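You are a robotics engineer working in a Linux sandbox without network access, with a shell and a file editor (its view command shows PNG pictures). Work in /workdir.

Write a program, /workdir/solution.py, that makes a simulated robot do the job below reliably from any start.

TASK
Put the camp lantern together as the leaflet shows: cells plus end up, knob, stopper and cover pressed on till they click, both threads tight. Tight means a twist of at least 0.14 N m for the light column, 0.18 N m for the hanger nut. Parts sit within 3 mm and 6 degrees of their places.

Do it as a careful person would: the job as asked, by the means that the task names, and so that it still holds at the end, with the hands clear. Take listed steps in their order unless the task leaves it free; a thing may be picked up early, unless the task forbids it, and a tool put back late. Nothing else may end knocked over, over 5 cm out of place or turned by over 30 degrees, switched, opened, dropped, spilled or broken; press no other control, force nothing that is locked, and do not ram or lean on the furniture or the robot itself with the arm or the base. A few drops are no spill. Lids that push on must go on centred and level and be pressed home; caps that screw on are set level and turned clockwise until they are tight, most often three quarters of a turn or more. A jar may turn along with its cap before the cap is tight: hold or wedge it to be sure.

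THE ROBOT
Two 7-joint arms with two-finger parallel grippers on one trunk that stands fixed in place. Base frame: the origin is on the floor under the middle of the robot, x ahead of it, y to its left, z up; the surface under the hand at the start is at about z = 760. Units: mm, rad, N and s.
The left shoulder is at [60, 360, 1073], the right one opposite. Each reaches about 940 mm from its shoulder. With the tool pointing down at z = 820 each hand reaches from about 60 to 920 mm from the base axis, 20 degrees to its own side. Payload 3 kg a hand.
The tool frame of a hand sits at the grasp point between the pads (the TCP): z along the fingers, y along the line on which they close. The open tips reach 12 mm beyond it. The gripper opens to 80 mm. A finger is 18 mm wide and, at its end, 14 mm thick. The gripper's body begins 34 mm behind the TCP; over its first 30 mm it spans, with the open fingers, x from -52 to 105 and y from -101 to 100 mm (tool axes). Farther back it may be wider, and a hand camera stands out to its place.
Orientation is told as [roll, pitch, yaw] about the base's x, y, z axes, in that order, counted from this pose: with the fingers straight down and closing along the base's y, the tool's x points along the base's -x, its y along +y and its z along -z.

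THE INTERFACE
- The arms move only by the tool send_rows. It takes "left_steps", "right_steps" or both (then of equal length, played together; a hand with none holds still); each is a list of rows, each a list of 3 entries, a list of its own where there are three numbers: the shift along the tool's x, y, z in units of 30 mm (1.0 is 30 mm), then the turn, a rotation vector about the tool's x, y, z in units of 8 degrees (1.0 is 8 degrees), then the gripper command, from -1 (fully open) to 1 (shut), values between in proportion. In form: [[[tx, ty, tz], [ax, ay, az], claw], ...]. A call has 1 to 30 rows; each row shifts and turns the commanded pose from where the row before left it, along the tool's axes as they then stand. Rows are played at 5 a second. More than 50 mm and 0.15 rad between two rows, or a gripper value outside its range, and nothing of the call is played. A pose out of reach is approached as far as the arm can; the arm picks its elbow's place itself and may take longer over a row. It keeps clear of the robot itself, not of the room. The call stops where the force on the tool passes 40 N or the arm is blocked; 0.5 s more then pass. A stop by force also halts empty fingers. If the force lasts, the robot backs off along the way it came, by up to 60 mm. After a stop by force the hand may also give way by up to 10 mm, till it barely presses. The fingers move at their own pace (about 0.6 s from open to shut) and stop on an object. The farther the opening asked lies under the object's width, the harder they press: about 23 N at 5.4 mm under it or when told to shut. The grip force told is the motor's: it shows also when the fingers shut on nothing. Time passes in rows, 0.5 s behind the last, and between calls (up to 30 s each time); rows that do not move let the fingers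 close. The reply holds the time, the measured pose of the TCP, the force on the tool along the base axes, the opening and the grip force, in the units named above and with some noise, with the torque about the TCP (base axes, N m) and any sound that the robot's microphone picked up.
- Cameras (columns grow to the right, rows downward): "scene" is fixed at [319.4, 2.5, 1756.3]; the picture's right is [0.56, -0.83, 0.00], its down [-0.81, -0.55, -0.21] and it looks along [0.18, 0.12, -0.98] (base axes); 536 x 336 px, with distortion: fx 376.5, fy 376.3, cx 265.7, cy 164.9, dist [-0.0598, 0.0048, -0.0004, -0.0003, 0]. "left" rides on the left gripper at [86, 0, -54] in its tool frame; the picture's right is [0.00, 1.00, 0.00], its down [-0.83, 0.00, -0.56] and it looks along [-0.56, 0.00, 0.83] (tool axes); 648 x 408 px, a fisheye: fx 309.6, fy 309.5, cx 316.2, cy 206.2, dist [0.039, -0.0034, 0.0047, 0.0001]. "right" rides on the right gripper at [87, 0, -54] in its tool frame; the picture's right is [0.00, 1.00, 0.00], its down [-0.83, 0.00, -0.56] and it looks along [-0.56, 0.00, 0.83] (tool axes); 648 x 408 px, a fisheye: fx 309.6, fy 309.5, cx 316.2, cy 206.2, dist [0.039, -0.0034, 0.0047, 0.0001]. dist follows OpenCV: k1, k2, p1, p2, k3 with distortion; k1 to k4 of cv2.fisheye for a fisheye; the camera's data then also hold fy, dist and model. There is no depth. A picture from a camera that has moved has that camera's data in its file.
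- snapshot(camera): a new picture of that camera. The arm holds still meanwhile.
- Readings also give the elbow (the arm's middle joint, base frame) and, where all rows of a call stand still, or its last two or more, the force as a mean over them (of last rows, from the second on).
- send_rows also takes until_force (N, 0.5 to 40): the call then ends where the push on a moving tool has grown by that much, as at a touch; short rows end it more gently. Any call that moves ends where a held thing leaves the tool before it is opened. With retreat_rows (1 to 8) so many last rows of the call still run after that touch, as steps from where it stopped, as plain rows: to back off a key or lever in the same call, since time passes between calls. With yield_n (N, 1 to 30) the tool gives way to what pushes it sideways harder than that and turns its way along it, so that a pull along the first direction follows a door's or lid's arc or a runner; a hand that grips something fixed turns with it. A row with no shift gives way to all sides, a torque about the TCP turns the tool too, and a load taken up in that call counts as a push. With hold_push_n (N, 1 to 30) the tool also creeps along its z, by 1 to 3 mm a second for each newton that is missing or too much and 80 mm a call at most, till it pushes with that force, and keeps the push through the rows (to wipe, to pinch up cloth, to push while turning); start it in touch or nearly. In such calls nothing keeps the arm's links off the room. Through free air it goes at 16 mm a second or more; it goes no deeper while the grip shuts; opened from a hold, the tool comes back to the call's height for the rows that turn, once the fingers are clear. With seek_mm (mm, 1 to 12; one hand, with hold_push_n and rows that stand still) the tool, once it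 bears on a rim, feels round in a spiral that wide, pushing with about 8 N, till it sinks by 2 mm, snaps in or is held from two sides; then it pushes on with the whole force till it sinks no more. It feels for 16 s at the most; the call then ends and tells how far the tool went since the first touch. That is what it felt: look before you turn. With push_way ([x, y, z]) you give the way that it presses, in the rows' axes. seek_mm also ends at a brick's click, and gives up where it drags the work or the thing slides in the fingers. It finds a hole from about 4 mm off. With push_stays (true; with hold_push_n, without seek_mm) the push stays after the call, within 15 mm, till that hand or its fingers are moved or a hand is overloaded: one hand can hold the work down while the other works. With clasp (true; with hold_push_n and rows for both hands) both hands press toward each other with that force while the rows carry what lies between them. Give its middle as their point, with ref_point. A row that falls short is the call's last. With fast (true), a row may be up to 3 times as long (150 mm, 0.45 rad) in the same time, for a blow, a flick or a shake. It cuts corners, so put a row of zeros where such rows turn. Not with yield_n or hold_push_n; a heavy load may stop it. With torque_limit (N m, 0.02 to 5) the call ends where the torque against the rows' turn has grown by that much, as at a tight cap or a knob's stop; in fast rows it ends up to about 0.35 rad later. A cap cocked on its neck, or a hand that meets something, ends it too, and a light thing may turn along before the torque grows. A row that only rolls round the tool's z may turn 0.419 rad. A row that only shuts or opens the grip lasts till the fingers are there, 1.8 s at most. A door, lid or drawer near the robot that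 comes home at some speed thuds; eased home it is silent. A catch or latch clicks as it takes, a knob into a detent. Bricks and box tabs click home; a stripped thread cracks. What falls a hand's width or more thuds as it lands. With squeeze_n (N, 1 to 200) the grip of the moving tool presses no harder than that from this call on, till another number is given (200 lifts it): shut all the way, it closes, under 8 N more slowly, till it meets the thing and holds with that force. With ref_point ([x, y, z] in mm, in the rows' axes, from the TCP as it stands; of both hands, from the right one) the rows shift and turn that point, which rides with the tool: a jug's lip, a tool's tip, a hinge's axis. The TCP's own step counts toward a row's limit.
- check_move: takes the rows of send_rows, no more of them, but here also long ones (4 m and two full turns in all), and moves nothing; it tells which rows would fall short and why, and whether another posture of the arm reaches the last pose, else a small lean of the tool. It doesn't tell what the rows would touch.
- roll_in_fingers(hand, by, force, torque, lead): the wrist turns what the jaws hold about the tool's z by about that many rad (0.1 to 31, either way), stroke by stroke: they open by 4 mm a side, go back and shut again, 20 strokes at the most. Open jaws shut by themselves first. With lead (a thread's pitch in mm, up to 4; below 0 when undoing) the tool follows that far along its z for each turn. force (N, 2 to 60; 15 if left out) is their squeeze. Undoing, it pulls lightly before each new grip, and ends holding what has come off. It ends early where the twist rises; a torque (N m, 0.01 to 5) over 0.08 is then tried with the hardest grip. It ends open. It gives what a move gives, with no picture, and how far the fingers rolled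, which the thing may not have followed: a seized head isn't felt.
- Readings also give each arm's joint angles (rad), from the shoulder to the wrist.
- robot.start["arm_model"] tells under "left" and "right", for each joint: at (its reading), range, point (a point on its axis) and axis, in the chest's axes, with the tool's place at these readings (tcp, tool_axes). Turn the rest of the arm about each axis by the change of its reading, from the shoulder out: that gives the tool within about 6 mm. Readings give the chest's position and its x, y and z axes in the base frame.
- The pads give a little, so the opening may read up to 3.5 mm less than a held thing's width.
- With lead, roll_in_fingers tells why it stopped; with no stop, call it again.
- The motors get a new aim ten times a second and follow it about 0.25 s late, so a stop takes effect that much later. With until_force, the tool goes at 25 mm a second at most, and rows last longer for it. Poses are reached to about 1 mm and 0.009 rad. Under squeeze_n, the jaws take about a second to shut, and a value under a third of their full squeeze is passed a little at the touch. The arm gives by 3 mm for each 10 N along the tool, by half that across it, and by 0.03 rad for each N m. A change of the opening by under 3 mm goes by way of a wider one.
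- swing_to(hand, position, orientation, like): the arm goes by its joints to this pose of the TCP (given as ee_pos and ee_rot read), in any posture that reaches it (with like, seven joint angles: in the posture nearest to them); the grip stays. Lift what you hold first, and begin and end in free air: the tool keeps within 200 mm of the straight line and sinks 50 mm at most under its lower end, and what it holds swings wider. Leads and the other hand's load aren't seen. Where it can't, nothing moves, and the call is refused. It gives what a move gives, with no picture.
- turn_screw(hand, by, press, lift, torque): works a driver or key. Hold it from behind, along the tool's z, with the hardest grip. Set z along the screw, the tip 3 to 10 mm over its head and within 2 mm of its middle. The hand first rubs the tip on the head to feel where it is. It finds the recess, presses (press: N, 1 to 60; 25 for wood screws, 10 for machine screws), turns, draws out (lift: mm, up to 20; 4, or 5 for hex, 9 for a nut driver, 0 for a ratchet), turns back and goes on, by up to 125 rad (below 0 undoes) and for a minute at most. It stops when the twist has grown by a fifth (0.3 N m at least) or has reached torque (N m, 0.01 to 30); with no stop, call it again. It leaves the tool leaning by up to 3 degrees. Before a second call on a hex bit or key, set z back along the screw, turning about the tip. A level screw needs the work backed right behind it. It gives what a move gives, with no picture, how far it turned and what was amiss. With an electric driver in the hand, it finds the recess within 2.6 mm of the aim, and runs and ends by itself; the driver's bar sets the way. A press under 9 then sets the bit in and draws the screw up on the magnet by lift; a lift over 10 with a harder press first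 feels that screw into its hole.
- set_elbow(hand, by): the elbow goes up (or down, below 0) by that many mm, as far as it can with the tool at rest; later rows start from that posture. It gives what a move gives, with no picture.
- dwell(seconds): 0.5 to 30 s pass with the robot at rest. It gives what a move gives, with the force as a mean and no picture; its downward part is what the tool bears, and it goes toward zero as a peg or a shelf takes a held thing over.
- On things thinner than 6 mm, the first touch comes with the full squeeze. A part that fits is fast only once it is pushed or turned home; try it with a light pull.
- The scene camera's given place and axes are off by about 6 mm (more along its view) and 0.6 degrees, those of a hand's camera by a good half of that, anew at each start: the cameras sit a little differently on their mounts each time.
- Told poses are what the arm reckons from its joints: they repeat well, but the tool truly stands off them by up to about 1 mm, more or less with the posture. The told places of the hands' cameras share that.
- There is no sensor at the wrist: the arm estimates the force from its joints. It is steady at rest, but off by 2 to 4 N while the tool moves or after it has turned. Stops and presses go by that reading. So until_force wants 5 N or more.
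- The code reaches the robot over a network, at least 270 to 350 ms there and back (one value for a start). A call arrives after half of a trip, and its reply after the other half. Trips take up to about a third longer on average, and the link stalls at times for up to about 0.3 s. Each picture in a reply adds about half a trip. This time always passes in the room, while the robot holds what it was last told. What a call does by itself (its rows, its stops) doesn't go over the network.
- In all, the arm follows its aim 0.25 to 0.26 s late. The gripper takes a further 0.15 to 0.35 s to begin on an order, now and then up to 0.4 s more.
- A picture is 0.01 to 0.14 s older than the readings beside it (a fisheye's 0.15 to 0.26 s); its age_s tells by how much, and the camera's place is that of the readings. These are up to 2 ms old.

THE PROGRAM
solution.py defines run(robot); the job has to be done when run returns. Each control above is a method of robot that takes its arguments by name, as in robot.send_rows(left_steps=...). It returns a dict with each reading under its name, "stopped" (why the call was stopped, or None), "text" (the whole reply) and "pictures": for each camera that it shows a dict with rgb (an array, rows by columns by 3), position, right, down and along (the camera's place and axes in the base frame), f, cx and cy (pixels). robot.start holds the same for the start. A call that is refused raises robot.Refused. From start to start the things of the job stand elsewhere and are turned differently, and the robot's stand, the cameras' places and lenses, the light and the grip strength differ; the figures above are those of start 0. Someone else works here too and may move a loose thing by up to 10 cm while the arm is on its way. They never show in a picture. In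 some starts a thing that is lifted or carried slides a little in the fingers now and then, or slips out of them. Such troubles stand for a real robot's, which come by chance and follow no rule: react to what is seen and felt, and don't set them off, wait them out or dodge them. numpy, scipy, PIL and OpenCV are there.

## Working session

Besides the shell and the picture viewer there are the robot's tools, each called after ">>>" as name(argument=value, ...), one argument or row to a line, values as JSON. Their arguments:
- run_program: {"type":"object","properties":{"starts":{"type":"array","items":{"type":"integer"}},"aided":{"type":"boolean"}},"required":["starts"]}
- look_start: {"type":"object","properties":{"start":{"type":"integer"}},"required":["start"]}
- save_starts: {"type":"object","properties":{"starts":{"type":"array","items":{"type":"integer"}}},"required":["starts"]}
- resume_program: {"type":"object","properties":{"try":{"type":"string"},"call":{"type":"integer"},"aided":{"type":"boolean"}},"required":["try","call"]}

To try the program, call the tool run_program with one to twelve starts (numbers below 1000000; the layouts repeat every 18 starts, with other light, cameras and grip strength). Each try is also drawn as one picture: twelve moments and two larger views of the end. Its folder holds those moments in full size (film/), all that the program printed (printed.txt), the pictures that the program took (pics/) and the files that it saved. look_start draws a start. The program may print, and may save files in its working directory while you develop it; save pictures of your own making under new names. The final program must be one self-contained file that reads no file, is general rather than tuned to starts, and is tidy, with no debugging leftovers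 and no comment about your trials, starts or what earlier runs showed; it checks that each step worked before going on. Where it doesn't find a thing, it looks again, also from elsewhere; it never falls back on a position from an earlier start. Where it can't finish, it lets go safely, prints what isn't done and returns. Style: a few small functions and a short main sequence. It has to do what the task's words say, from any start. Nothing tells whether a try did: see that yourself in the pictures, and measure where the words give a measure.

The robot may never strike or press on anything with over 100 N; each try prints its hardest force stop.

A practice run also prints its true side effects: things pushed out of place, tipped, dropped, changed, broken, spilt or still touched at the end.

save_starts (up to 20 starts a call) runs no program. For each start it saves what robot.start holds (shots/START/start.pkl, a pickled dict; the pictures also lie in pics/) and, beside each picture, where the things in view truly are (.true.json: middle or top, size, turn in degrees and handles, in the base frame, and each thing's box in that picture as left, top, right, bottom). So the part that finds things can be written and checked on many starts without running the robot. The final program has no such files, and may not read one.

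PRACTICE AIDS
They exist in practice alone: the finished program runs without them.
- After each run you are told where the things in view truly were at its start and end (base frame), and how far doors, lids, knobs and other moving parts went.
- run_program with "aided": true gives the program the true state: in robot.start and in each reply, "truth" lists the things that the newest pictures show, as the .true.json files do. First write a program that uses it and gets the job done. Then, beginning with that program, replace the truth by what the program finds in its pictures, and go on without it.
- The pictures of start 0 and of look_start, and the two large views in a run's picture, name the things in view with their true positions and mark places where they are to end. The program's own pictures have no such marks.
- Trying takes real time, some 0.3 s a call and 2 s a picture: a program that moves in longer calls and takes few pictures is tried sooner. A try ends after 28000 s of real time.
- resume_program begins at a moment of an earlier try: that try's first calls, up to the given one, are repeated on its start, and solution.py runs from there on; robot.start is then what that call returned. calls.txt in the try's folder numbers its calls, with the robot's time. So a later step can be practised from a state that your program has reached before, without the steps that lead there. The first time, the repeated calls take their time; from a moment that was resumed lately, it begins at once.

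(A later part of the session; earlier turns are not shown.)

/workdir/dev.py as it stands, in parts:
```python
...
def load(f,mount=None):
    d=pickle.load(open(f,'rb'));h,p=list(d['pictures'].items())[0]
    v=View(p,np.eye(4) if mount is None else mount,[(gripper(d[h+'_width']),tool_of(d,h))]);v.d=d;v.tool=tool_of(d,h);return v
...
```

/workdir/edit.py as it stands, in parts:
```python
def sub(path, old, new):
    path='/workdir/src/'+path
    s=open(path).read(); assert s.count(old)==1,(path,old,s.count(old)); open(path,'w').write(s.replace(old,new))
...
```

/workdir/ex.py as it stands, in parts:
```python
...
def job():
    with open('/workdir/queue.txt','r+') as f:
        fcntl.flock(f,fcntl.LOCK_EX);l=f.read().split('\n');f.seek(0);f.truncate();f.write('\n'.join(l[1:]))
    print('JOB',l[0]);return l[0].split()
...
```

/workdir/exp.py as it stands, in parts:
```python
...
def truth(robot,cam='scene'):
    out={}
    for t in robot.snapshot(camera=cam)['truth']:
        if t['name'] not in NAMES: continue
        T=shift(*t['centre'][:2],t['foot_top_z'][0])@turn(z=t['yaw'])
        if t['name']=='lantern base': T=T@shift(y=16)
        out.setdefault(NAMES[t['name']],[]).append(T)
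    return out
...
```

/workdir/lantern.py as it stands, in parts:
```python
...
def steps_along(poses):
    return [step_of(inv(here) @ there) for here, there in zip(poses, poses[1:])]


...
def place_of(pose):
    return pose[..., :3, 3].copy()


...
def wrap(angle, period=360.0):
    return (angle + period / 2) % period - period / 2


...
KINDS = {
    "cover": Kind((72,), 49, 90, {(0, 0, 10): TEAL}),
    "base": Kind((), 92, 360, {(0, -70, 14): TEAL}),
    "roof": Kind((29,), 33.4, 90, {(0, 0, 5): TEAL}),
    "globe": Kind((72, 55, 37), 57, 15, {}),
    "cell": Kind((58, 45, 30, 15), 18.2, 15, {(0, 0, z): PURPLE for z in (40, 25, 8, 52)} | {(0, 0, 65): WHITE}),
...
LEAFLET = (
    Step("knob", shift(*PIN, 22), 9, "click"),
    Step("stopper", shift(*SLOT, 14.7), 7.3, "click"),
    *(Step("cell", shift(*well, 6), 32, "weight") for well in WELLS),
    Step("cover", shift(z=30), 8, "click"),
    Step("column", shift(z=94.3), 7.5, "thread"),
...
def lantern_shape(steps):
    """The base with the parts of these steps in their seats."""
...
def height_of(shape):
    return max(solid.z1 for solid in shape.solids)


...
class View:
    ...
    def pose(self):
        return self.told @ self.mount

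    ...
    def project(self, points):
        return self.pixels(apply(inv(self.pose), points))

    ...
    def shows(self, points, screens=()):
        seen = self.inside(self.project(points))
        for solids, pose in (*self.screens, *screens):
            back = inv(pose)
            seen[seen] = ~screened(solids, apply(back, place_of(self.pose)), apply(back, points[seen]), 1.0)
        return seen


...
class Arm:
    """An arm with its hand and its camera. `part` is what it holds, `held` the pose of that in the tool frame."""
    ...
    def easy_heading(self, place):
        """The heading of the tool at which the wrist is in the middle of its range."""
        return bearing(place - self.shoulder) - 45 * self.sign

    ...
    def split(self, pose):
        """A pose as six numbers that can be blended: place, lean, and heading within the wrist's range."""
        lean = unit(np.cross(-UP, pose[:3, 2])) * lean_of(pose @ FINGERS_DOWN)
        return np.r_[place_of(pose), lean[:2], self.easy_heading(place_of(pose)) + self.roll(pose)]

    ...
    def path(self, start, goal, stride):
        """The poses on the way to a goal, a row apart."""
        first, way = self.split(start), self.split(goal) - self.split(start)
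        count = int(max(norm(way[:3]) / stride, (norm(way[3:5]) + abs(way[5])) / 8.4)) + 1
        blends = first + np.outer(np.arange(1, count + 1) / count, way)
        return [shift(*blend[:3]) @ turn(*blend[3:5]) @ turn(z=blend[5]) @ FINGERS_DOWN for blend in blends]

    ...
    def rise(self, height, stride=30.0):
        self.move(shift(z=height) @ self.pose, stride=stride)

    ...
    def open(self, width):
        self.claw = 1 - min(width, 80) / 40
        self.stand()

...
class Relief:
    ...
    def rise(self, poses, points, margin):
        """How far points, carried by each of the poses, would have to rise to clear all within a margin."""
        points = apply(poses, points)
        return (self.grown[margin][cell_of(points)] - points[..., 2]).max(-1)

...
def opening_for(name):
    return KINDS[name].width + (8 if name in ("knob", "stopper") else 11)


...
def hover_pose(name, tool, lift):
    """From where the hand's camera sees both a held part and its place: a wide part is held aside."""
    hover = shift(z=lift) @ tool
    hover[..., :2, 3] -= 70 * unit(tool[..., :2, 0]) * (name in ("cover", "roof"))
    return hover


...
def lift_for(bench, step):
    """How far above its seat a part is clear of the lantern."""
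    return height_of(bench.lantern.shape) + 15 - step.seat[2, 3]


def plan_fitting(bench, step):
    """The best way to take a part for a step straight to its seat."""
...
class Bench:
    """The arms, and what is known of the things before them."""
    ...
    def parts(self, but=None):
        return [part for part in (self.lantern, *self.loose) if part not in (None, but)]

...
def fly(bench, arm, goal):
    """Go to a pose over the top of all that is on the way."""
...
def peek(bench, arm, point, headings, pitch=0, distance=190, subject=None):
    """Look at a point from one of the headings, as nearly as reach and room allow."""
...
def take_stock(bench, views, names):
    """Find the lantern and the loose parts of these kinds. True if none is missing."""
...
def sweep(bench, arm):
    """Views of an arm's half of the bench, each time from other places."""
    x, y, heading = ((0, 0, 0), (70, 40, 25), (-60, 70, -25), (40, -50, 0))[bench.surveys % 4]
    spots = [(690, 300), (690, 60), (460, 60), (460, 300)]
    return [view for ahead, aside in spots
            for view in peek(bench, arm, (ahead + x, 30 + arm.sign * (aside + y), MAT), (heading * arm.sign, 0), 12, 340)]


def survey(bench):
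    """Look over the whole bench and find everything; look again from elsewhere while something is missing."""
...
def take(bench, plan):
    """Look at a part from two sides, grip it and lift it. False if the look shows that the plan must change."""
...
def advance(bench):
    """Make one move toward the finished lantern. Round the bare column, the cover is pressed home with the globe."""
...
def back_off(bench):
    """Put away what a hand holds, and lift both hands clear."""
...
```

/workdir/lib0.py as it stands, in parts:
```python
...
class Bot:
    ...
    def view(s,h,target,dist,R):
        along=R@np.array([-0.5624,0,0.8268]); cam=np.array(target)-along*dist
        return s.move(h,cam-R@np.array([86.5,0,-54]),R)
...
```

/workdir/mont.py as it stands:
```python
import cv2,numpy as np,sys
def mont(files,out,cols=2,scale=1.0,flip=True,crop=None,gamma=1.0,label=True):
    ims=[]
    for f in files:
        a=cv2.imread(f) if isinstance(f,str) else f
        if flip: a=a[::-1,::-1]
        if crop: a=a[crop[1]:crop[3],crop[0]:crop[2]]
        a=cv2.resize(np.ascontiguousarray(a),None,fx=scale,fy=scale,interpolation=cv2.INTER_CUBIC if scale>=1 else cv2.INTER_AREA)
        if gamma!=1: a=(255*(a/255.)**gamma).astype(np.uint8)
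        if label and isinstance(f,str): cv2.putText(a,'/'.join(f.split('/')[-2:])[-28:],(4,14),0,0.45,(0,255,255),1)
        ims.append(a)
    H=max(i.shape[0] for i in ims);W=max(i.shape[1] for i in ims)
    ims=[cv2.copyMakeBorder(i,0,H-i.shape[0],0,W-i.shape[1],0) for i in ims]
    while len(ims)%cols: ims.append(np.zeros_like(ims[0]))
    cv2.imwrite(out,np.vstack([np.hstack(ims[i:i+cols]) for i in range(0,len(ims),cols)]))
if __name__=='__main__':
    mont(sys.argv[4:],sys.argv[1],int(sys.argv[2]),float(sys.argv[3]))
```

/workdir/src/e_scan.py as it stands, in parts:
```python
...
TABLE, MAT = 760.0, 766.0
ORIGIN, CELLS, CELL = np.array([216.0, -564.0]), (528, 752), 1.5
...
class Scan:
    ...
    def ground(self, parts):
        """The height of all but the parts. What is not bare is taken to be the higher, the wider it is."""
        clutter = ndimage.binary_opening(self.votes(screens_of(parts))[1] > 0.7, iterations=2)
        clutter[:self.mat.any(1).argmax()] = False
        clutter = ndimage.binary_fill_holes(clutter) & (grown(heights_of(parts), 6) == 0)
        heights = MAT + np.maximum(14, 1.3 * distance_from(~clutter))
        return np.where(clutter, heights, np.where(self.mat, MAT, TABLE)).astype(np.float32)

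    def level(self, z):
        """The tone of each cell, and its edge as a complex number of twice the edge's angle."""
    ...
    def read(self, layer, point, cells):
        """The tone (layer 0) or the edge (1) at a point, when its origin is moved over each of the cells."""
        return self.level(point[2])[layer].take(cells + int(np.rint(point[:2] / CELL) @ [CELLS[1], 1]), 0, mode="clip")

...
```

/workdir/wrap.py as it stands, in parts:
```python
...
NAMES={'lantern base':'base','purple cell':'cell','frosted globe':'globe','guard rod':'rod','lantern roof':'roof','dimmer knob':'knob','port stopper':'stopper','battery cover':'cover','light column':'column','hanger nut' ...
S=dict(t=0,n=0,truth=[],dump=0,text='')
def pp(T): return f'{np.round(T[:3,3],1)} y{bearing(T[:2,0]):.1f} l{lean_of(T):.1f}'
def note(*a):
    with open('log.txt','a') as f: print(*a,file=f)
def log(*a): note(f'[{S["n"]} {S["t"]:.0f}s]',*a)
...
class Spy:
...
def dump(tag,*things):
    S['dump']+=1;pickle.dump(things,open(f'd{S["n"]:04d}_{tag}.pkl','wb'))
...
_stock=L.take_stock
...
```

```bash
cd /workdir; cat dev.py; cat ex.py; cat det.py; cat det.sh; cat build.sh; cat edit.py
```

```text
import pickle,sys
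from lantern import *
import lantern as L
from mont import mont
np.set_printoptions(suppress=True,precision=2,linewidth=200)
def tool_of(d,h):
    T=shift(*d[h+'_ee_pos']);T[:3,:3]=Rotation.from_euler('xyz',d[h+'_ee_rot']).as_matrix()@FINGERS_DOWN[:3,:3];return T
def load(f,mount=None):
    d=pickle.load(open(f,'rb'));h,p=list(d['pictures'].items())[0]
    v=View(p,np.eye(4) if mount is None else mount,[(gripper(d[h+'_width']),tool_of(d,h))]);v.d=d;v.tool=tool_of(d,h);return v
def overlay(v,items,zoom=3,size=200,gamma=.75,centre=None):
    ms=[mark_edges(v,s,T,2) for s,T in items]
    c=np.vstack([m.pixels for m in ms]) if centre is None else np.array([centre])
    c=(c.min(0)+c.max(0))/2 if len(c) else v.centre
    o=c-size/2
    im=cv2.warpAffine(v.rgb,np.array([[zoom,0,-o[0]*zoom],[0,zoom,-o[1]*zoom]],float),(int(size*zoom),int(size*zoom)),flags=cv2.INTER_CUBIC)
    im=np.ascontiguousarray((255*(im.clip(0,255)/255)**gamma).astype(np.uint8)[...,::-1])
    for m in ms:
        if not len(m.points): continue
        off,w=nearest_edges(m,2)
        for p,a,b in zip(m.pixels,off,w):
            cv2.circle(im,tuple(np.rint((p-o)*zoom).astype(int)),1,(0,255,0) if abs(a)<.7 and b>.4 else (0,0,255),-1)
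    return im
def pp(T): return f'{np.round(T[:3,3],1)} yaw {bearing(T[:2,0]):.1f} lean {lean_of(T):.1f}'
def tune(name,shape,pose,views,dims):
    """dims: list of (label, fn(shape,delta)->shape); prints best delta"""
    out=[]
    for lab,fn in dims:
        ds=np.arange(-3,3.01,.25);sc=[]
        for d in ds:
            s=0
            for v in views:
                m=mark_edges(v,fn(shape,d),pose,1)
                if len(m.points):
                    g=m.strength[:,len(m.offsets)//2];s+=(g/(g+25)).sum()/len(g)
            sc.append(s)
        sc=np.array(sc);out.append('%s %+.2f (%.3f)'%(lab,ds[sc.argmax()],(sc.max()-np.median(sc))/len(views)))
    print('  ',name,'; '.join(out))
def ed(*mods):
    def fn(shape,d):
        S=[list(shape.solids),list(shape.rims)]
        for grp,i,fields in mods:
            s=S[grp][i];S[grp][i]=s._replace(**{f:getattr(s,f)+d for f in fields.split()})
        return Shape(tuple(S[0]),tuple(S[1]))
    return fn
from scipy.spatial import cKDTree
def fitdims(make,p0,sets,free_mount=False,prior=2.0,iters=6):
    """sets: list of [pose, views, spread]; make(**p)->Shape"""
    p=dict(p0);keys=list(p)
    for it in range(iters):
        S=make(**p);rows=[];n=len(keys)+6*len(sets);reach=3 if it<2 else 2
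        for k,(T,vs,sp) in enumerate(sets):
            for v in vs:
                m=mark_edges(v,S,T,reach)
                if not len(m.points): continue
                J=np.zeros((len(m.points),n));J[:,len(keys)+6*k:len(keys)+6*k+6]=drift(m,T,T);eye=apply(inv(T),place_of(v.pose))
                for j,key in enumerate(keys):
                    q=dict(p);q[key]+=.05;P,W=edges(make(**q),eye);d,i=cKDTree(np.c_[P,abs(W)*3]).query(np.c_[m.points,abs(edges(S,eye)[1][cKDTree(edges(S,eye)[0]).query(m.points)[1]])*3])
                    J[:,j]=np.where(d<.12,((v.project(apply(T,P[i]))-m.pixels)*m.normals).sum(1)/.05,0)
                rows.append((J,*nearest_edges(m,reach)))
        J=np.vstack([r[0] for r in rows]);o=np.hstack([r[1] for r in rows]);w=np.hstack([r[2] for r in rows])
        K=np.diag(1/np.square([prior]*len(keys)+[x for s in sets for x in s[2]]));st=np.zeros(n)
        away=np.r_[[p[k]-p0[k] for k in keys],np.zeros(n-len(keys))]
        for _ in range(6):
            t=.5*w/(1+((o-J@st)/.5)**2);A=J.T*t@J+K;st=np.linalg.solve(A,J.T*t@o-K@away)
        for j,key in enumerate(keys): p[key]+=st[j]
        for k,s in enumerate(sets): s[0]=s[0]@nudge(st[len(keys)+6*k:][:6])
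    sd=np.sqrt(np.diag(np.linalg.inv(A)))
    print('  ',' '.join(f'{k}={p[k]:.2f}({sd[j]:.1f})' for j,k in enumerate(keys)),'| med res %.2f'%np.median(abs(o-J@st)[w>.5]),[pp(s[0]) for s in sets][:2])
    return make(**p)
def loadv(f):
    rgb,told,focal,centre,lens,mount,pose,width=pickle.load(open(f,'rb'))[:8]
    v=View.__new__(View);v.rgb=rgb.astype(np.float32);v.told=told;v.focal=focal;v.centre=centre;v.lens=lens;v.mount=mount;v.screens=[(gripper(width),pose)];v.tool=pose;return v
def bgr(v): return np.ascontiguousarray(v.rgb.astype(np.uint8)[...,::-1])
import glob
def shots(s):
    sh,things=pickle.load(open(glob.glob(f'runs/02[89]_start{s}/shots.pkl')[0],'rb'));mounts={'left':np.eye(4),'right':np.eye(4)};vs=[]
    for tag,side,p,pose,w in sh:
        v=View(p,mounts[side],[(gripper(w),pose)]);v.tag=tag;v.side=side;v.tool=pose;vs.append(v)
    return vs,things
NAMES={'lantern base':'base','purple cell':'cell','frosted globe':'globe','guard rod':'rod','lantern roof':'roof','dimmer knob':'knob','port stopper':'stopper','battery cover':'cover','light column':'column','hanger nut':'nut'}
HT={'base':38,'cell':65,'globe':74,'rod':85,'roof':25,'knob':16,'stopper':21,'cover':72,'column':94,'nut':34}
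def true_parts(things):
    out=[]
    for t in things:
        if t['name'] not in NAMES: continue
        k=NAMES[t['name']];T=shift(*t['centre'])@turn(z=t['yaw'])@shift(y=16*(k=='base'),z=-HT[k]/2)
        if any(k==a and norm(T[:3,3]-b[:3,3])<5 for a,b,_ in out): continue
        out.append((k,T,t['tilt']))
    return out
def survey_views(s):
    vs,th=shots(s);M=pickle.load(open('mounts.pkl','rb'))
    for v in vs: v.mount[:]=M[s,v.side]
    return [v for v in vs if v.tag=='survey'],true_parts(th)
class FakeRobot:
    start=pickle.load(open('/workdir/shots/0/start.pkl','rb'))
def found(s):
    parts,ground,mat=pickle.load(open(f'found/{s}.pkl','rb'))
    for p in parts:
        p.shape=SHAPES[p.name]
        if lean_of(p.pose)<4 or p.name in('knob','nut','stopper') and lean_of(p.pose)<20:
            p.pose=shift(*p.middle[:2],MAT if mat[cell_of(p.middle)] else TABLE)@turn(z=bearing(p.pose[:2,0]))
    return [p for p in parts if p.name=='base'][0],[p for p in parts if p.name!='base'],ground,mat
def fake_bench(s):
    b=Bench(FakeRobot);b.lantern,b.loose,b.ground,b.mat=found(s)
    b.racks=grown(heights_of([p for p in b.loose if p.name in('cell','rod')]),12)>0
    return b
import json
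def pics(folder,nums,mounts):
    out=[]
    for n in nums:
        f=glob.glob(f'{folder}/pics/{n:03d}_*.json');f=[x for x in f if 'scene' not in x and 'true' not in x][0];side=f.split('_')[-1][:-5]
        p=json.load(open(f));p['rgb']=cv2.imread(f[:-4]+'png')[...,::-1]
        v=View(p,mounts[side],[]);C=np.eye(4);C[:3,:3]=np.transpose([[0,1,0],unit(np.array([-.83,0,-.56])),unit(np.array([-.56,0,.83]))]);C[:3,3]=CAMERA
        v.tool=v.told@inv(C);v.screens=[(gripper(80),v.tool)];v.side=side;out.append(v)
    return out
"""experiment helpers for resumed runs"""
import sys,pickle,os,fcntl; sys.path.insert(0,'/workdir')
import wrap
from wrap import *
import lantern as L
def seed(path,robot):
    b=pickle.load(open('/workdir/'+path,'rb'))[0];spy=Spy(robot)
    for a in b.arms:
        a.robot=spy;a.note(robot.start);a.__dict__.setdefault('posture',list(a.joints))
    for k,v in dict(first_views=[],drags=0).items(): b.__dict__.setdefault(k,v)
    for p in b.loose: p.shape=SHAPES[p.name]
    b.lantern.shape=lantern_shape(LEAFLET[:b.done])
    S['last']=robot.start;S['t']=robot.start['time']
    return b,spy
def job():
    with open('/workdir/queue.txt','r+') as f:
        fcntl.flock(f,fcntl.LOCK_EX);l=f.read().split('\n');f.seek(0);f.truncate();f.write('\n'.join(l[1:]))
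    print('JOB',l[0]);return l[0].split()
def st(a,tag,ref=None):
    x=S['last'];p=place_of(a.pose) if ref is None else place_of(a.pose)-ref
    log(tag,p,'h%.0f'%heading_of(a.pose),'l%.1f'%lean_of(a.pose@FINGERS_DOWN),'F',np.array(x[a.side+'_ft_force']),'T',x[a.side+'_ft_torque'],'w',a.width,'N',x[a.side+'_finger_force'],(x['stopped'] or '')[:70])
def tr(spy,cam,*names):
    log('     ',[(t['name'][-6:],t['centre'],t['yaw'],t['tilt']) for t in spy.snapshot(camera=cam)['truth'] if any(n in t['name'] for n in names)])
from dev import *
import time
for s in map(int,sys.argv[1:]):
    vs,tp=survey_views(s);t0=time.time();sc=Scan(vs);o=[];known=[]
    for k in KINDS:
        S=SHAPES[k];n=4 if k in('cell','rod') else 1
        f=sc.find(k,S,n,known);ps=[p for _,p in f[:n]];known+=ps;up=1
        d=[min(norm(p.middle-apply(T,[0,0,HT[k]/2-(9.5 if k=='nut' else 0)])) for kk,T,t in tp if kk==k) for p in ps]
        o.append(f'{k[:3]}{"" if up else "*"} {f[len(ps)-1][0] if ps else 0:.2f}/{f[n][0] if len(f)>n else 0:.2f}'+(f' N{len(ps)}' if len(ps)!=n else '')+f' e{max(d+[0]):.0f}'+''.join(f' L{lean_of(p.pose):.0f}' for p in ps if lean_of(p.pose)>4.5))
    pickle.dump((known,sc.ground(known),sc.mat),open(f'found/{s}.pkl','wb'));print(s,'|'.join(o),'%.0fs'%(time.time()-t0),flush=True)
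export OMP_NUM_THREADS=1 OPENBLAS_NUM_THREADS=1; (python3 det.py 18 19 20 21 22 23 24 25 26 > o1.txt 2>&1 & python3 det.py 27 28 29 30 31 32 33 34 35 > o2.txt 2>&1; wait); cat o1.txt o2.txt | python3 -c "
import sys,re
for l in sys.stdin:
    f=l.strip().split('|')
    if len(f)<5: print(l.strip());continue
    keep=[x for x in f if ' L' in x or ' N' in x or int(re.search(r' e(\d+)',x)[1])>3 or float(re.search(r'(\d\.\d\d)/',x)[1])<.33 or float(re.search(r'/(\d\.\d\d)',x)[1])>.3]
    print(l[:2],keep,l.split()[-1])"
#!/bin/bash
cd /workdir; cat src/[a-z]_*.py | sed -e :a -e '/^\n*$/{$d;N;ba' -e '}' > lantern.py
def sub(path, old, new):
    path='/workdir/src/'+path
    s=open(path).read(); assert s.count(old)==1,(path,old,s.count(old)); open(path,'w').write(s.replace(old,new))
def between(path, start, end, new):
    path='/workdir/src/'+path
    s=open(path).read(); a=s.index(start); b=s.index(end,a) if end else len(s); open(path,'w').write(s[:a]+new+s[b:])
```

```bash
cd /workdir; ls runs/052_start74/*stock* runs/051_start53/*.pkl runs/052_start55/*stock* runs/052_start57/*stock* runs/052_start54/*stock* runs/052_start62/*stock* runs/052_start66/*stock*; sed -n 190,260p runs/052_start74/log.txt | cut -c1-160; df -h /workdir | tail -1
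```

```text
runs/051_start53/d0004_hold_rod.pkl
runs/051_start53/d0004_track.pkl
runs/051_start53/d0008_hold_rod.pkl
runs/051_start53/d0008_track.pkl
runs/051_start53/d0016_inspect.pkl
runs/051_start53/d0016_plan.pkl
runs/051_start53/d0016_track.pkl
runs/051_start53/d0022_measure_rod.pkl
runs/051_start53/d0060_plan.pkl
runs/051_start53/d0060_stock.pkl
runs/051_start53/d0070_measure_rod.pkl
runs/051_start53/d0099_stock.pkl
runs/051_start53/d0128_stock.pkl
runs/051_start53/d0157_plan.pkl
runs/051_start53/d0157_stock.pkl
runs/051_start53/d0164_measure_rod.pkl
runs/051_start53/d0193_stock.pkl
runs/051_start53/d0218_stock.pkl
runs/051_start53/d0243_stock.pkl
runs/051_start53/d0272_plan.pkl
runs/051_start53/d0272_stock.pkl
runs/051_start53/d0278_measure_rod.pkl
runs/051_start53/d0307_stock.pkl
runs/051_start53/d0332_stock.pkl
runs/051_start53/d0357_stock.pkl
runs/051_start53/d0386_plan.pkl
runs/051_start53/d0386_stock.pkl
runs/051_start53/d0392_measure_rod.pkl
runs/052_start54/d0051_stock.pkl
runs/052_start54/d0204_stock.pkl
runs/052_start54/d0358_stock.pkl
runs/052_start54/d0546_stock.pkl
runs/052_start55/d0051_stock.pkl
runs/052_start55/d0385_stock.pkl
runs/052_start55/d0421_stock.pkl
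runs/052_start55/d0450_stock.pkl
runs/052_start57/d0051_stock.pkl
runs/052_start57/d0222_stock.pkl
runs/052_start57/d0261_stock.pkl
runs/052_start57/d0286_stock.pkl
runs/052_start57/d0311_stock.pkl
runs/052_start57/d0340_stock.pkl
runs/052_start57/d0365_stock.pkl
runs/052_start57/d0390_stock.pkl
runs/052_start62/d0051_stock.pkl
runs/052_start62/d0090_stock.pkl
runs/052_start62/d0119_stock.pkl
runs/052_start66/d0051_stock.pkl
runs/052_start66/d0277_stock.pkl
runs/052_start74/d0051_stock.pkl
runs/052_start74/d0481_stock.pkl
runs/052_start74/d0585_stock.pkl
runs/052_start74/d0621_stock.pkl
runs/052_start74/d0646_stock.pkl
[532 957s]   track [679.8 -23.1 766.1] y47.6 l0.0 moved [-0.1  0.1  0.1 -0.  -0.   0.1] sup 0.70 | err [-0.4 -0.8  0.1] yaw 48.0 tilt 0
[536 964s]   lined [ 0.6 -1.2 13.1]
[537 966s]   feel 5 TOUCH short [ 0.2 -0.3 12.9] F [ 0.  -0.1 -0.4]
[538 968s]   feel 8 free short [-0.8  1.   2. ] F [-0.8 -1.9  4.1]
[544 974s]   track [679.7 -23.3 765.8] y47.4 l0.0 moved [-0.2 -0.1 -0.3 -0.  -0.  -0.3] sup 0.72 | err [-0.5 -1.1 -0.2] yaw 48.0 tilt 0
[544 974s]   inspect rod height 0.7 ev 0.33 sup 0.91 | err [-0.3 -0.7  0.1] yaw 137.0 tilt 0
[544 974s] === step 10 rod: rod [ 792.8 -259.3  766. ] y0.0 l0.0 right tilt 0 -> [633.  -25.2 841.8] y-102.6 l0.0 cost 1.0 (0s)
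[550 985s]   measure rod [ 792.5 -260.2  765.8] y0.0 l0.0 moved [-0.3 -0.9 -0.2  0.   0.   0. ] ev 0.32 | err [ 0.5 -1.2  0.3] yaw -90.0 tilt 0
[553 990s]   feel 9 free short [ 0.3 -0.4 -0.1] F [-0.3 -0.8  0.9]
[556 997s]    HEARD thud
[556 997s]    STOPPED stopped in row 16 (right hand): the held thing left the tool; the commanded pose is now the measured one
[556 997s] Trouble: the rod has left the fingers.
[585 1047s] stock True 29s cpu
       base [680.2 -23.1 766. ] y47.1 l0.0 0.40
       roof [ 674.6 -307.5  766. ] y9.3 l0.0 0.52
       nut [ 552.4 -245.2  766. ] y2.1 l0.0 0.55
       rod [ 788. -224.  766.] y-3.1 l0.0 0.50
       rod [ 789.1 -185.4  766. ] y-0.0 l0.0 0.38
       rod [655.3 -57.6 955.9] y-82.9 l0.0 0.24
[585 1047s] === step 10 rod: rod [655.3 -57.6 955.9] y-82.9 l0.0 right tilt 0 -> [633.5 -24.8 842. ] y-102.9 l0.0 cost 1.3 (0s)
[592 1089s] Trouble: the rod is not where it was seen.
[621 1141s] stock False 29s cpu
       base [679.9 -22.5 766. ] y47.3 l0.0 0.37
       roof [ 675.4 -307.8  766. ] y9.3 l0.0 0.43
       nut [ 553.2 -245.4  766. ] y0.5 l0.0 0.59
       rod [ 792.8 -183.7  766. ] y-3.0 l0.0 0.50
       rod [ 792.8 -221.8  766. ] y-3.1 l0.0 0.50
[646 1209s] stock True 51s cpu
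       base [679.9 -22.4 766. ] y47.2 l0.0 0.36
       roof [ 675.4 -307.8  766. ] y9.4 l0.0 0.44
       nut [ 553.1 -245.4  766. ] y0.5 l0.0 0.59
       rod [ 792.7 -183.5  766. ] y-3.0 l0.0 0.50
       rod [ 792.9 -221.7  766. ] y-3.1 l0.0 0.49
       rod [ 629.4 -272.9  770.9] y9.4 l88.6 0.36
[646 1209s] === step 10 rod: rod [ 792.9 -221.7  766. ] y-3.1 l0.0 right tilt 0 -> [633.3 -24.3 842. ] y-102.8 l0.0 cost 1.2 (2s)
[652 1249s]   measure rod [ 792.8 -222.2  766. ] y-3.1 l0.0 moved [-0.1 -0.6 -0.  -0.  -0.   0. ] ev 0.30 | err [ 0.8 -1.2  0.5] yaw -90.0 tilt 0
[655 1254s]   feel 9 free short [ 0.1  0.2 -0.4] F [-0.6  0.3  0.5]
[660 1263s]   hold rod tip moved [-0.1 -0.5 -1. ] turn [ 0.1 -0.  -0. ] sup 0.87 w 9.3 | err [-0.7 -1.9  1. ] yaw 171.0 tilt 1
[660 1263s]   track [679.7 -23.9 765.4] y47.5 l0.0 moved [-1.2 -0.8 -0.6  0.  -0.   0.2] sup 0.71 | err [-0.5 -1.7 -0.6] yaw 48.0 tilt 0
[662 1270s]   feel 9 free short [0.1 0.5 0.4] F [ 0.4 -2.5 -0.1]
[664 1271s]   hold rod tip moved [-0.  0. -0.] turn [-0.2 -0.  -0. ] sup 0.92 w 9.3 | err [-0.7 -1.5  0.6] yaw 171.0 tilt 1
[664 1271s]   track [679.5 -24.  766.3] y47.5 l0.0 moved [-0.2  0.1  0.8  0.  -0.   0.1] sup 0.66 | err [-0.7 -1.8  0.3] yaw 48.0 tilt 0
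[668 1278s]   lined [-0.2  0.2 13.1]
[669 1280s]   feel 5 TOUCH short [ 0.1  0.1 12.8] F [-0.1  0.1  0.1]
[670 1281s]   feel 8 free short [0.3 0.3 2.1] F [ 0.5 -0.7  1.5]
[676 1288s]   track [679.3 -23.9 765.8] y47.5 l0.0 moved [-0.1  0.2 -0.5  0.  -0.  -0. ] sup 0.70 | err [-0.9 -1.7 -0.2] yaw 48.0 tilt 0
[676 1288s]   inspect rod height 0.7 ev 0.35 sup 0.90 | err [-0.3 -2.  -0. ] yaw 171.0 tilt 0
[676 1288s] === step 11 rod: rod [ 792.7 -183.5  766. ] y-3.0 l0.0 right tilt 0 -> [681.3 -70.6 841.8] y-27.5 l0.0 cost 1.5 (1s)
[682 1299s]   measure rod [ 792.9 -184.2  766. ] y-3.0 l0.0 moved [ 0.2 -0.7 -0.  -0.   0.   0. ] ev 0.32 | err [ 0.9 -1.2  0.5] yaw -90.0 tilt 0
[685 1305s]   feel 9 free short [0.  0.  0.3] F [0.  1.8 0.8]
[690 1312s]   hold rod tip moved [ 0.4 -0.9 -0.3] turn [ 0.2  0.3 -0. ] sup 0.86 w 9.0 | err [ 1.4 -1.8  0.7] yaw -116.0 tilt 0
[690 1312s]   track [679.9 -25.1 766.1] y47.4 l0.0 moved [-0.4 -1.2  0.3 -0.   0.  -0. ] sup 0.73 | err [-0.3 -2.9  0.1] yaw 48.0 tilt 0
[692 1319s]   feel 9 free short [-1.  -0.  -0.5] F [1.6 0.6 0.7]
[694 1320s]   hold rod tip moved [-0.1 -0.3 -0.2] turn [-0. -0.  0.] sup 0.79 w 9.0 | err [ 1.3 -1.9  0.4] yaw -116.0 tilt 0
[694 1320s]   track [680.2 -24.8 766.4] y47.4 l0.0 moved [ 0.3 -0.   0.3 -0.  -0.  -0. ] sup 0.68 | err [-0.1 -2.7  0.4] yaw 48.0 tilt 0
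[698 1328s]   lined [-0.5 -0.  13.6]
[699 1330s]   feel 5 TOUCH short [ 0.9 -0.4  1.8] F [0.1 0.9 0.5]
[705 1336s]   track [680.1 -24.6 766.3] y47.5 l0.0 moved [ 0.2  0.2 -0.1  0.   0.   0.1] sup 0.70 | err [-0.1 -2.4  0.3] yaw 48.0 tilt 0
[705 1336s]   inspect rod height 0.1 ev 0.27 sup 0.80 | err [ 0.2 -2.2 -0.1] yaw -116.0 tilt 0
[705 1336s] === step 12 rod: roof [ 675.4 -307.8  766. ] y9.4 l0.0 right tilt 0 -> [ 600.8 -147.8  766. ] y0.0 l0.0 cost 16.0 (3s)
[711 1350s]   measure roof [ 675.3 -308.2  765.5] y9.4 l0.0 moved [-0.1 -0.4 -0.5  0.  -0.   0. ] ev 0.32 | err [ 0.3 -1.2  0. ] yaw 99.0 tilt 0
[714 1354s]   feel 9 free short [-0.5  0.5  0.3] F [ 0.  -2.2  0.3]
[717 1359s]    STOPPED stopped in row 2 (right hand): the held thing left the tool; the commanded pose is now the measured one
[717 1359s] Trouble: the roof has left the fingers.
[717 1359s] end cpu 214
/dev/vda        252G   10G   72G  13% /
```

```bash
cd /workdir; cat > t20.py <<'E'
from dev import *
import wrap
def crops(f,pt,size=130,zoom=2.5):
    d=pickle.load(open(f,'rb'));vs=d[-1];out=[]
    for v in vs:
        if v.shows(np.array([pt],float))[0]:
            c=v.project(np.array([pt],float))[0];o=c-size/2
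            im=cv2.warpAffine(v.rgb,np.array([[zoom,0,-o[0]*zoom],[0,zoom,-o[1]*zoom]],float),(int(size*zoom),int(size*zoom)),flags=cv2.INTER_CUBIC)
            out.append(im.clip(0,255).astype(np.uint8)[...,::-1])
    return out
if __name__=='__main__':
    a=crops('runs/052_start74/d0585_stock.pkl',(706,-104,797))[:4]
    b=crops('runs/052_start57/d0051_stock.pkl',(727,102,778))[:4]
    d=pickle.load(open('runs/051_start53/d0070_measure_rod.pkl','rb'));print(pp(d[1].pose))
    c=crops('runs/051_start53/d0060_stock.pkl',d[1].middle)[:2]+crops('runs/051_start53/d0070_measure_rod.pkl',d[1].middle,200,1.625)[:2]
    cv2.imwrite('v/a.png',np.vstack([np.hstack((r+[r[0]*0]*4)[:4]) for r in (a,b,c)]))
E
python3 t20.py
```

```text
[ 562.8 -151.   770.8] yaw 90.3 lean 85.4
```

View /workdir/v/a.png

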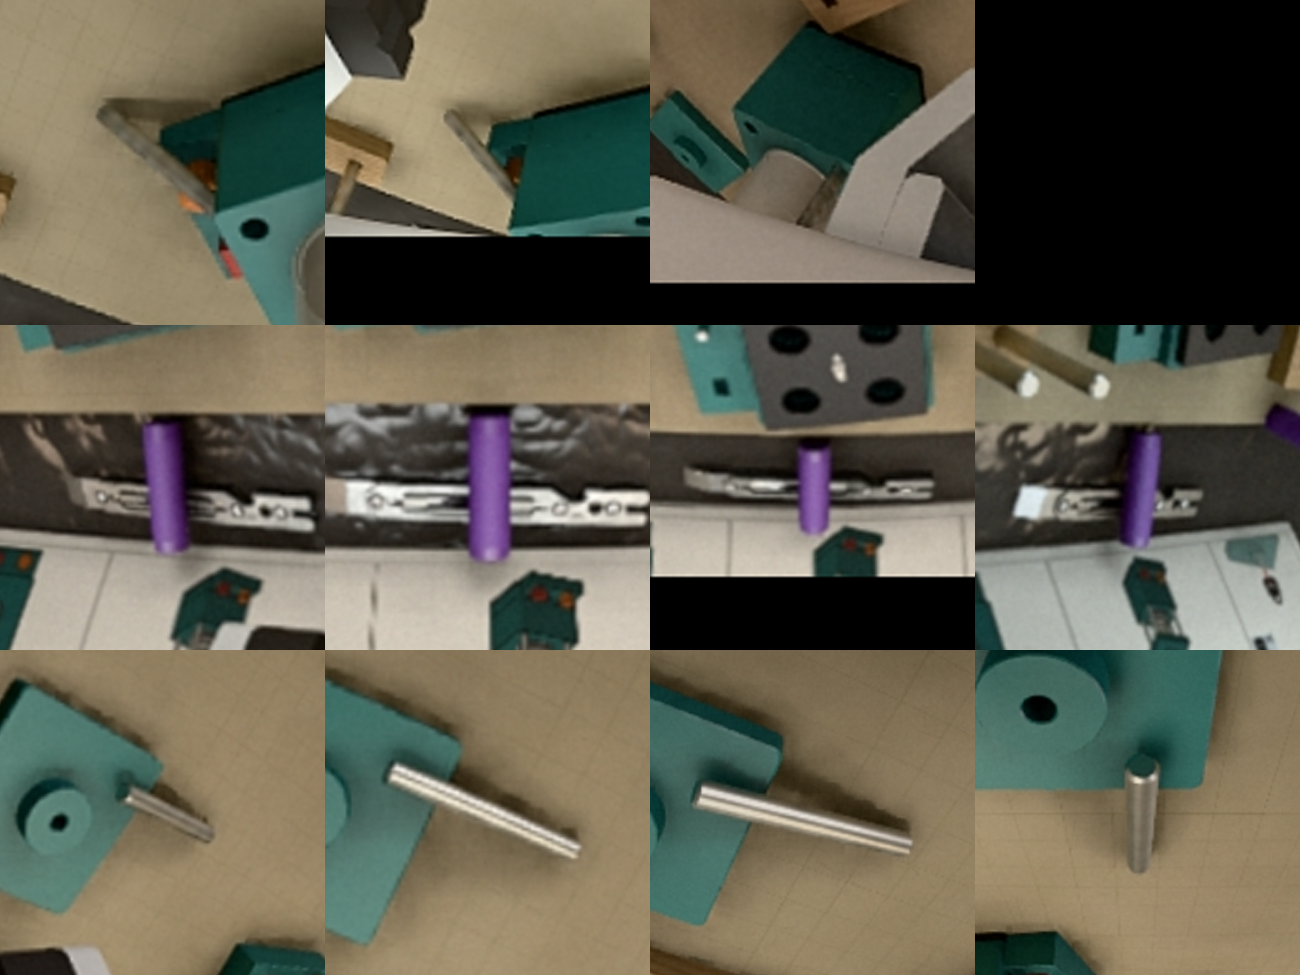

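```bash
cd /workdir; cat > e4.py <<'E'
"""experiment: let parts go in transit, then photograph the outcome"""
import sys; sys.path.insert(0,'/workdir')
from ex import *
import random
def run(robot):
    kind=job()[0];spy=Spy(robot);b=Bench(spy);S['most']=99
    rnd=random.Random(int(os.getcwd().split('start')[-1]) if 'start' in os.getcwd() else None)
    survey(b);first=list(b.first_views);firstparts=copy.deepcopy(b.parts())
    by={s.name:[t for t in LEAFLET if t.name==s.name] for s in LEAFLET}
    def shape(names): b.lantern.shape=lantern_shape([by[n][0] for n in names])
    if kind=='late':
        L.LEAFLET=(by['cover'][0],by['globe'][0])+tuple(s for s in LEAFLET if s.name not in('cover','globe'))
        try:
            for _ in range(6):
                if b.done<1 or rnd.random()<.4 and b.done<2: b.drags=9;advance(b)
        except Trouble as t: log('setup',t);back_off(b)
        todo=['rod','rod','rod','column','globe','nut','roof'];rnd.shuffle(todo)
    else:
        todo=['knob','stopper','cell','cell','cell','cover','nut'];rnd.shuffle(todo)
    drops=[]
    for n in todo:
        try:
            step=rnd.choice(by[n]);plan=plan_fitting(b,step)
            if not plan.arm: log('no plan',n);continue
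            if not take(b,plan): continue
            a=plan.arm
            lift=lift_for(b,step)+(max(0,188-height_of(b.lantern.shape)) if n in('rod','roof','nut','globe') else 0)
            goal=hover_pose(n,plan.goal@inv(a.held),lift)
            for o in b.arms:
                if o is not a and norm(place_of(o.pose)-place_of(o.rest))>20: fly(b,o,o.rest)
            got=[];mv=a.move;a.move=lambda *g,**k:got.extend(g);fly(b,a,goal);del a.move
            poses=[a.pose]
            for g in got: poses+=a.path(poses[-1],g,48)
            steps=steps_along(poses)[:30];k=rnd.randint(1,len(steps)-1)
            rows=[[(s[:3]/30).tolist(),(s[3:]/8).tolist(),1.0 if i<k-2 else 1-opening_for(n)/40] for i,s in enumerate(steps[:k+3])]
            a.note(spy.send_rows(**{a.side+'_steps':rows}));at=poses[min(k+1,len(poses)-1)]@a.held
            log('DROP',n,'row',k,'of',len(steps),pp(at));drops.append((n,at));b.loose.remove(plan.part);a.part=None;a.claw=-1.;a.rise(50)
        except Trouble as t:
            log('skip',n,t)
            for a in b.arms:
                if a.part: b.loose.remove(a.part)
                a.part=None;a.open(80)
                with suppress(Trouble): a.rise(90)
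    back_off(b)
    b.ground=np.full(CELLS,MAT+110,np.float32);b.surveys=0;views=[];truth={}
    def seen():
        for t in S['truth']:
            if t['name'] in NAMES: truth[t['name'],tuple(np.round(np.array(t['centre'])/4))]=t
    _look=Arm.look
    def look(a): v=_look(a);seen();return v
    Arm.look=look
    for a in b.arms: views+=sweep(b,a)
    b.ground[:]=MAT+70;close=[]
    for t in list(truth.values()):
        c=np.array(t['centre'],float);n=NAMES[t['name']]
        if any(p.name==n and norm((p.middle-c)[:2])<(20 if n=='base' else 6) for p in b.parts()) or any(p is not None and norm(c-p)<5 for p,_ in close) or n=='base' or norm(c[:2]-b.lantern.pose[:2,3])<5: continue
        log('FALLEN',n,t['centre'],t['yaw'],t['tilt'],t.get('size'))
        if t['tilt']<3 and n not in('rod','cell'): continue
        a=b.arms[0] if c[1]>0 else b.arms[1];vs=[]
        for h in (70,-70):
            with suppress(Trouble): vs+=peek(b,a,c,a.easy_heading(c)+np.array([h,h*.6]),5,220)
        close.append((c,vs))
    pickle.dump((b,first,firstparts,views,close,list(truth.values()),drops),open('fallen.pkl','wb'))
    back_off(b)
E
printf 'late\nearly\nlate\nearly\nlate\nlate\nearly\nlate\nearly\nlate\nearly\nlate\n' > queue.txt
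printf "import sys; sys.path.insert(0,'/workdir')\nfrom e4 import run\n" > solution.py
python3 - <<'E'
import re
s=open('/workdir/src/e_scan.py').read()
print(s.count('self.levels[z] = tones.reshape(-1, 3), edge.view(np.complex64).ravel()'))
E
python3 -c "
import sys; sys.path.insert(0,'/workdir')
from edit import *
sub('e_scan.py','self.levels[z] = tones.reshape(-1, 3), edge.view(np.complex64).ravel()','self.levels[z] = tones.reshape(-1, 3).astype(np.float16), edge.reshape(-1, 2).astype(np.float16)')
sub('e_scan.py','''        return self.level(point[2])[layer].take(cells + int(np.rint(point[:2] / CELL) @ [CELLS[1], 1]), 0, mode=\"clip\")''','''        moved = cells + int(np.rint(point[:2] / CELL) @ [CELLS[1], 1])
        return self.level(point[2])[layer].take(moved, 0, mode=\"clip\").astype(np.float32)''')
sub('e_scan.py','''        return sum((self.read(1, point, cells) * -np.complex64(way * way).conj()).real for point, way in marks) / len(marks)''','''        return sum(self.read(1, point, cells) @ -np.complex64([way * way]).view(np.float32) for point, way in marks) / len(marks)''')
sub('e_scan.py','its edge as a complex number of twice','its edge as a vector at twice')
"; ./build.sh; cat > t21.py <<'E'
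from dev import *
import wrap,time,resource
b,vs=pickle.load(open('runs/052_start57/d0051_stock.pkl','rb'))
t=time.time();L.take_stock.__globals__;wrap._stock.__wrapped__(b,vs,KINDS);print(time.time()-t,resource.getrusage(0).ru_maxrss/1e3)
for p in b.parts(): print(p.name,pp(p.pose),round(p.rated,2))
E
OMP_NUM_THREADS=1 python3 t21.py
```

```text
1
60.55043649673462 327.744
base [599.6 111.4 766. ] yaw 8.0 lean 0.0 0.45
cover [500.1 357.5 766. ] yaw 3.5 lean 0.0 0.54
roof [ 508.6 -218.8  766. ] yaw 0.4 lean 0.0 0.52
globe [372.3  54.  765.4] yaw 178.2 lean 12.0 0.49
cell [686.3 234.6 766. ] yaw 0.0 lean 0.0 0.46
cell [642.3 309.5 766. ] yaw 4.0 lean 0.0 0.45
cell [642.5 347.6 766. ] yaw -1.0 lean 0.0 0.44
cell [ 321.9 -255.5  772. ] yaw 89.9 lean 92.7 0.33
stopper [544.6  -1.9 766. ] yaw 102.4 lean 0.0 0.49
knob [ 397.5 -121.5  766. ] yaw -2.9 lean 0.0 0.47
column [463.4 -15.6 766. ] yaw -9.0 lean 0.0 0.45
nut [561.6 -77.7 766. ] yaw 0.1 lean 0.0 0.49
rod [642.6 -33.1 766. ] yaw 5.5 lean 0.0 0.51
rod [ 642.5 -147.2  766. ] yaw 0.0 lean 0.0 0.49
rod [642.5 -71.2 766. ] yaw 0.0 lean 0.0 0.48
rod [ 642.5 -109.2  766. ] yaw 0.0 lean 0.0 0.48
```

```bash
cd /workdir; python3 -c "
import sys; sys.path.insert(0,'/workdir')
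from edit import *
sub('e_scan.py','self.levels[z] = tones.reshape(-1, 3).astype(np.float16), edge.reshape(-1, 2).astype(np.float16)','self.levels[z] = [np.rint(layer * 1000).astype(np.int16).reshape(-1, layer.shape[2]) for layer in (tones, edge)]')
sub('e_scan.py','.take(moved, 0, mode=\"clip\").astype(np.float32)','.take(moved, 0, mode=\"clip\") * np.float32(0.001)')
"; ./build.sh; OMP_NUM_THREADS=1 python3 -m cProfile -s tottime t21.py | head -40 | cut -c1-150
```

```text
46.67846179008484 332.52
base [599.6 111.4 766. ] yaw 8.0 lean 0.0 0.45
cover [500.1 357.5 766. ] yaw 3.5 lean 0.0 0.54
roof [ 508.6 -218.8  766. ] yaw 0.4 lean 0.0 0.52
globe [372.3  54.  765.4] yaw 178.2 lean 12.0 0.49
cell [686.3 234.6 766. ] yaw 0.0 lean 0.0 0.46
cell [642.3 309.5 766. ] yaw 4.0 lean 0.0 0.45
cell [642.5 347.6 766. ] yaw -1.0 lean 0.0 0.44
cell [ 321.9 -255.5  772. ] yaw 89.9 lean 92.7 0.33
stopper [544.6  -1.9 766. ] yaw 102.4 lean 0.0 0.49
knob [ 397.5 -121.5  766. ] yaw -2.9 lean 0.0 0.47
column [463.4 -15.6 766. ] yaw -9.0 lean 0.0 0.45
nut [561.6 -77.7 766. ] yaw 0.1 lean 0.0 0.49
rod [642.6 -33.1 766. ] yaw 5.5 lean 0.0 0.51
rod [ 642.5 -147.2  766. ] yaw 0.0 lean 0.0 0.49
rod [642.5 -71.2 766. ] yaw 0.0 lean 0.0 0.48
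rod [ 642.5 -109.2  766. ] yaw 0.0 lean 0.0 0.48
         14272018 function calls (14232580 primitive calls) in 47.165 seconds

   Ordered by: internal time

   ncalls  tottime  percall  cumtime  percall filename:lineno(function)
    32472    4.712    0.000    4.712    0.000 {method 'take' of 'numpy.ndarray' objects}
   486271    4.618    0.000    4.618    0.000 {method 'reduce' of 'numpy.ufunc' objects}
    66725    3.932    0.000    7.473    0.000 lantern.py:226(screened)
    32464    3.117    0.000   13.151    0.000 lantern.py:750(read)
    31068    2.546    0.000   12.340    0.000 lantern.py:764(<genexpr>)
     8385    2.537    0.000    7.150    0.001 lantern.py:241(edges)
    32464    1.998    0.000    5.322    0.000 lantern.py:734(level)
       13    1.816    0.140   19.629    1.510 lantern.py:766(guesses)
    19889    1.470    0.000    1.470    0.000 {remap}
     2020    1.376    0.001    1.780    0.001 lantern.py:678(likeness)
     1425    1.268    0.001    1.301    0.001 _shape_base_impl.py:61(take_along_axis)
      221    1.051    0.005   11.927    0.054 lantern.py:377(search)
   209438    1.048    0.000    1.397    0.000 lantern.py:56(apply)
     7761    0.878    0.000   19.059    0.002 lantern.py:329(mark_edges)
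    28107    0.661    0.000    1.079    0.000 lantern.py:298(pixels)
     7203    0.659    0.000   14.421    0.002 {built-in method builtins.sum}
   125123    0.658    0.000    1.459    0.000 _linalg.py:557(inv)
    41645    0.588    0.000    1.930    0.000 numeric.py:1556(cross)
```

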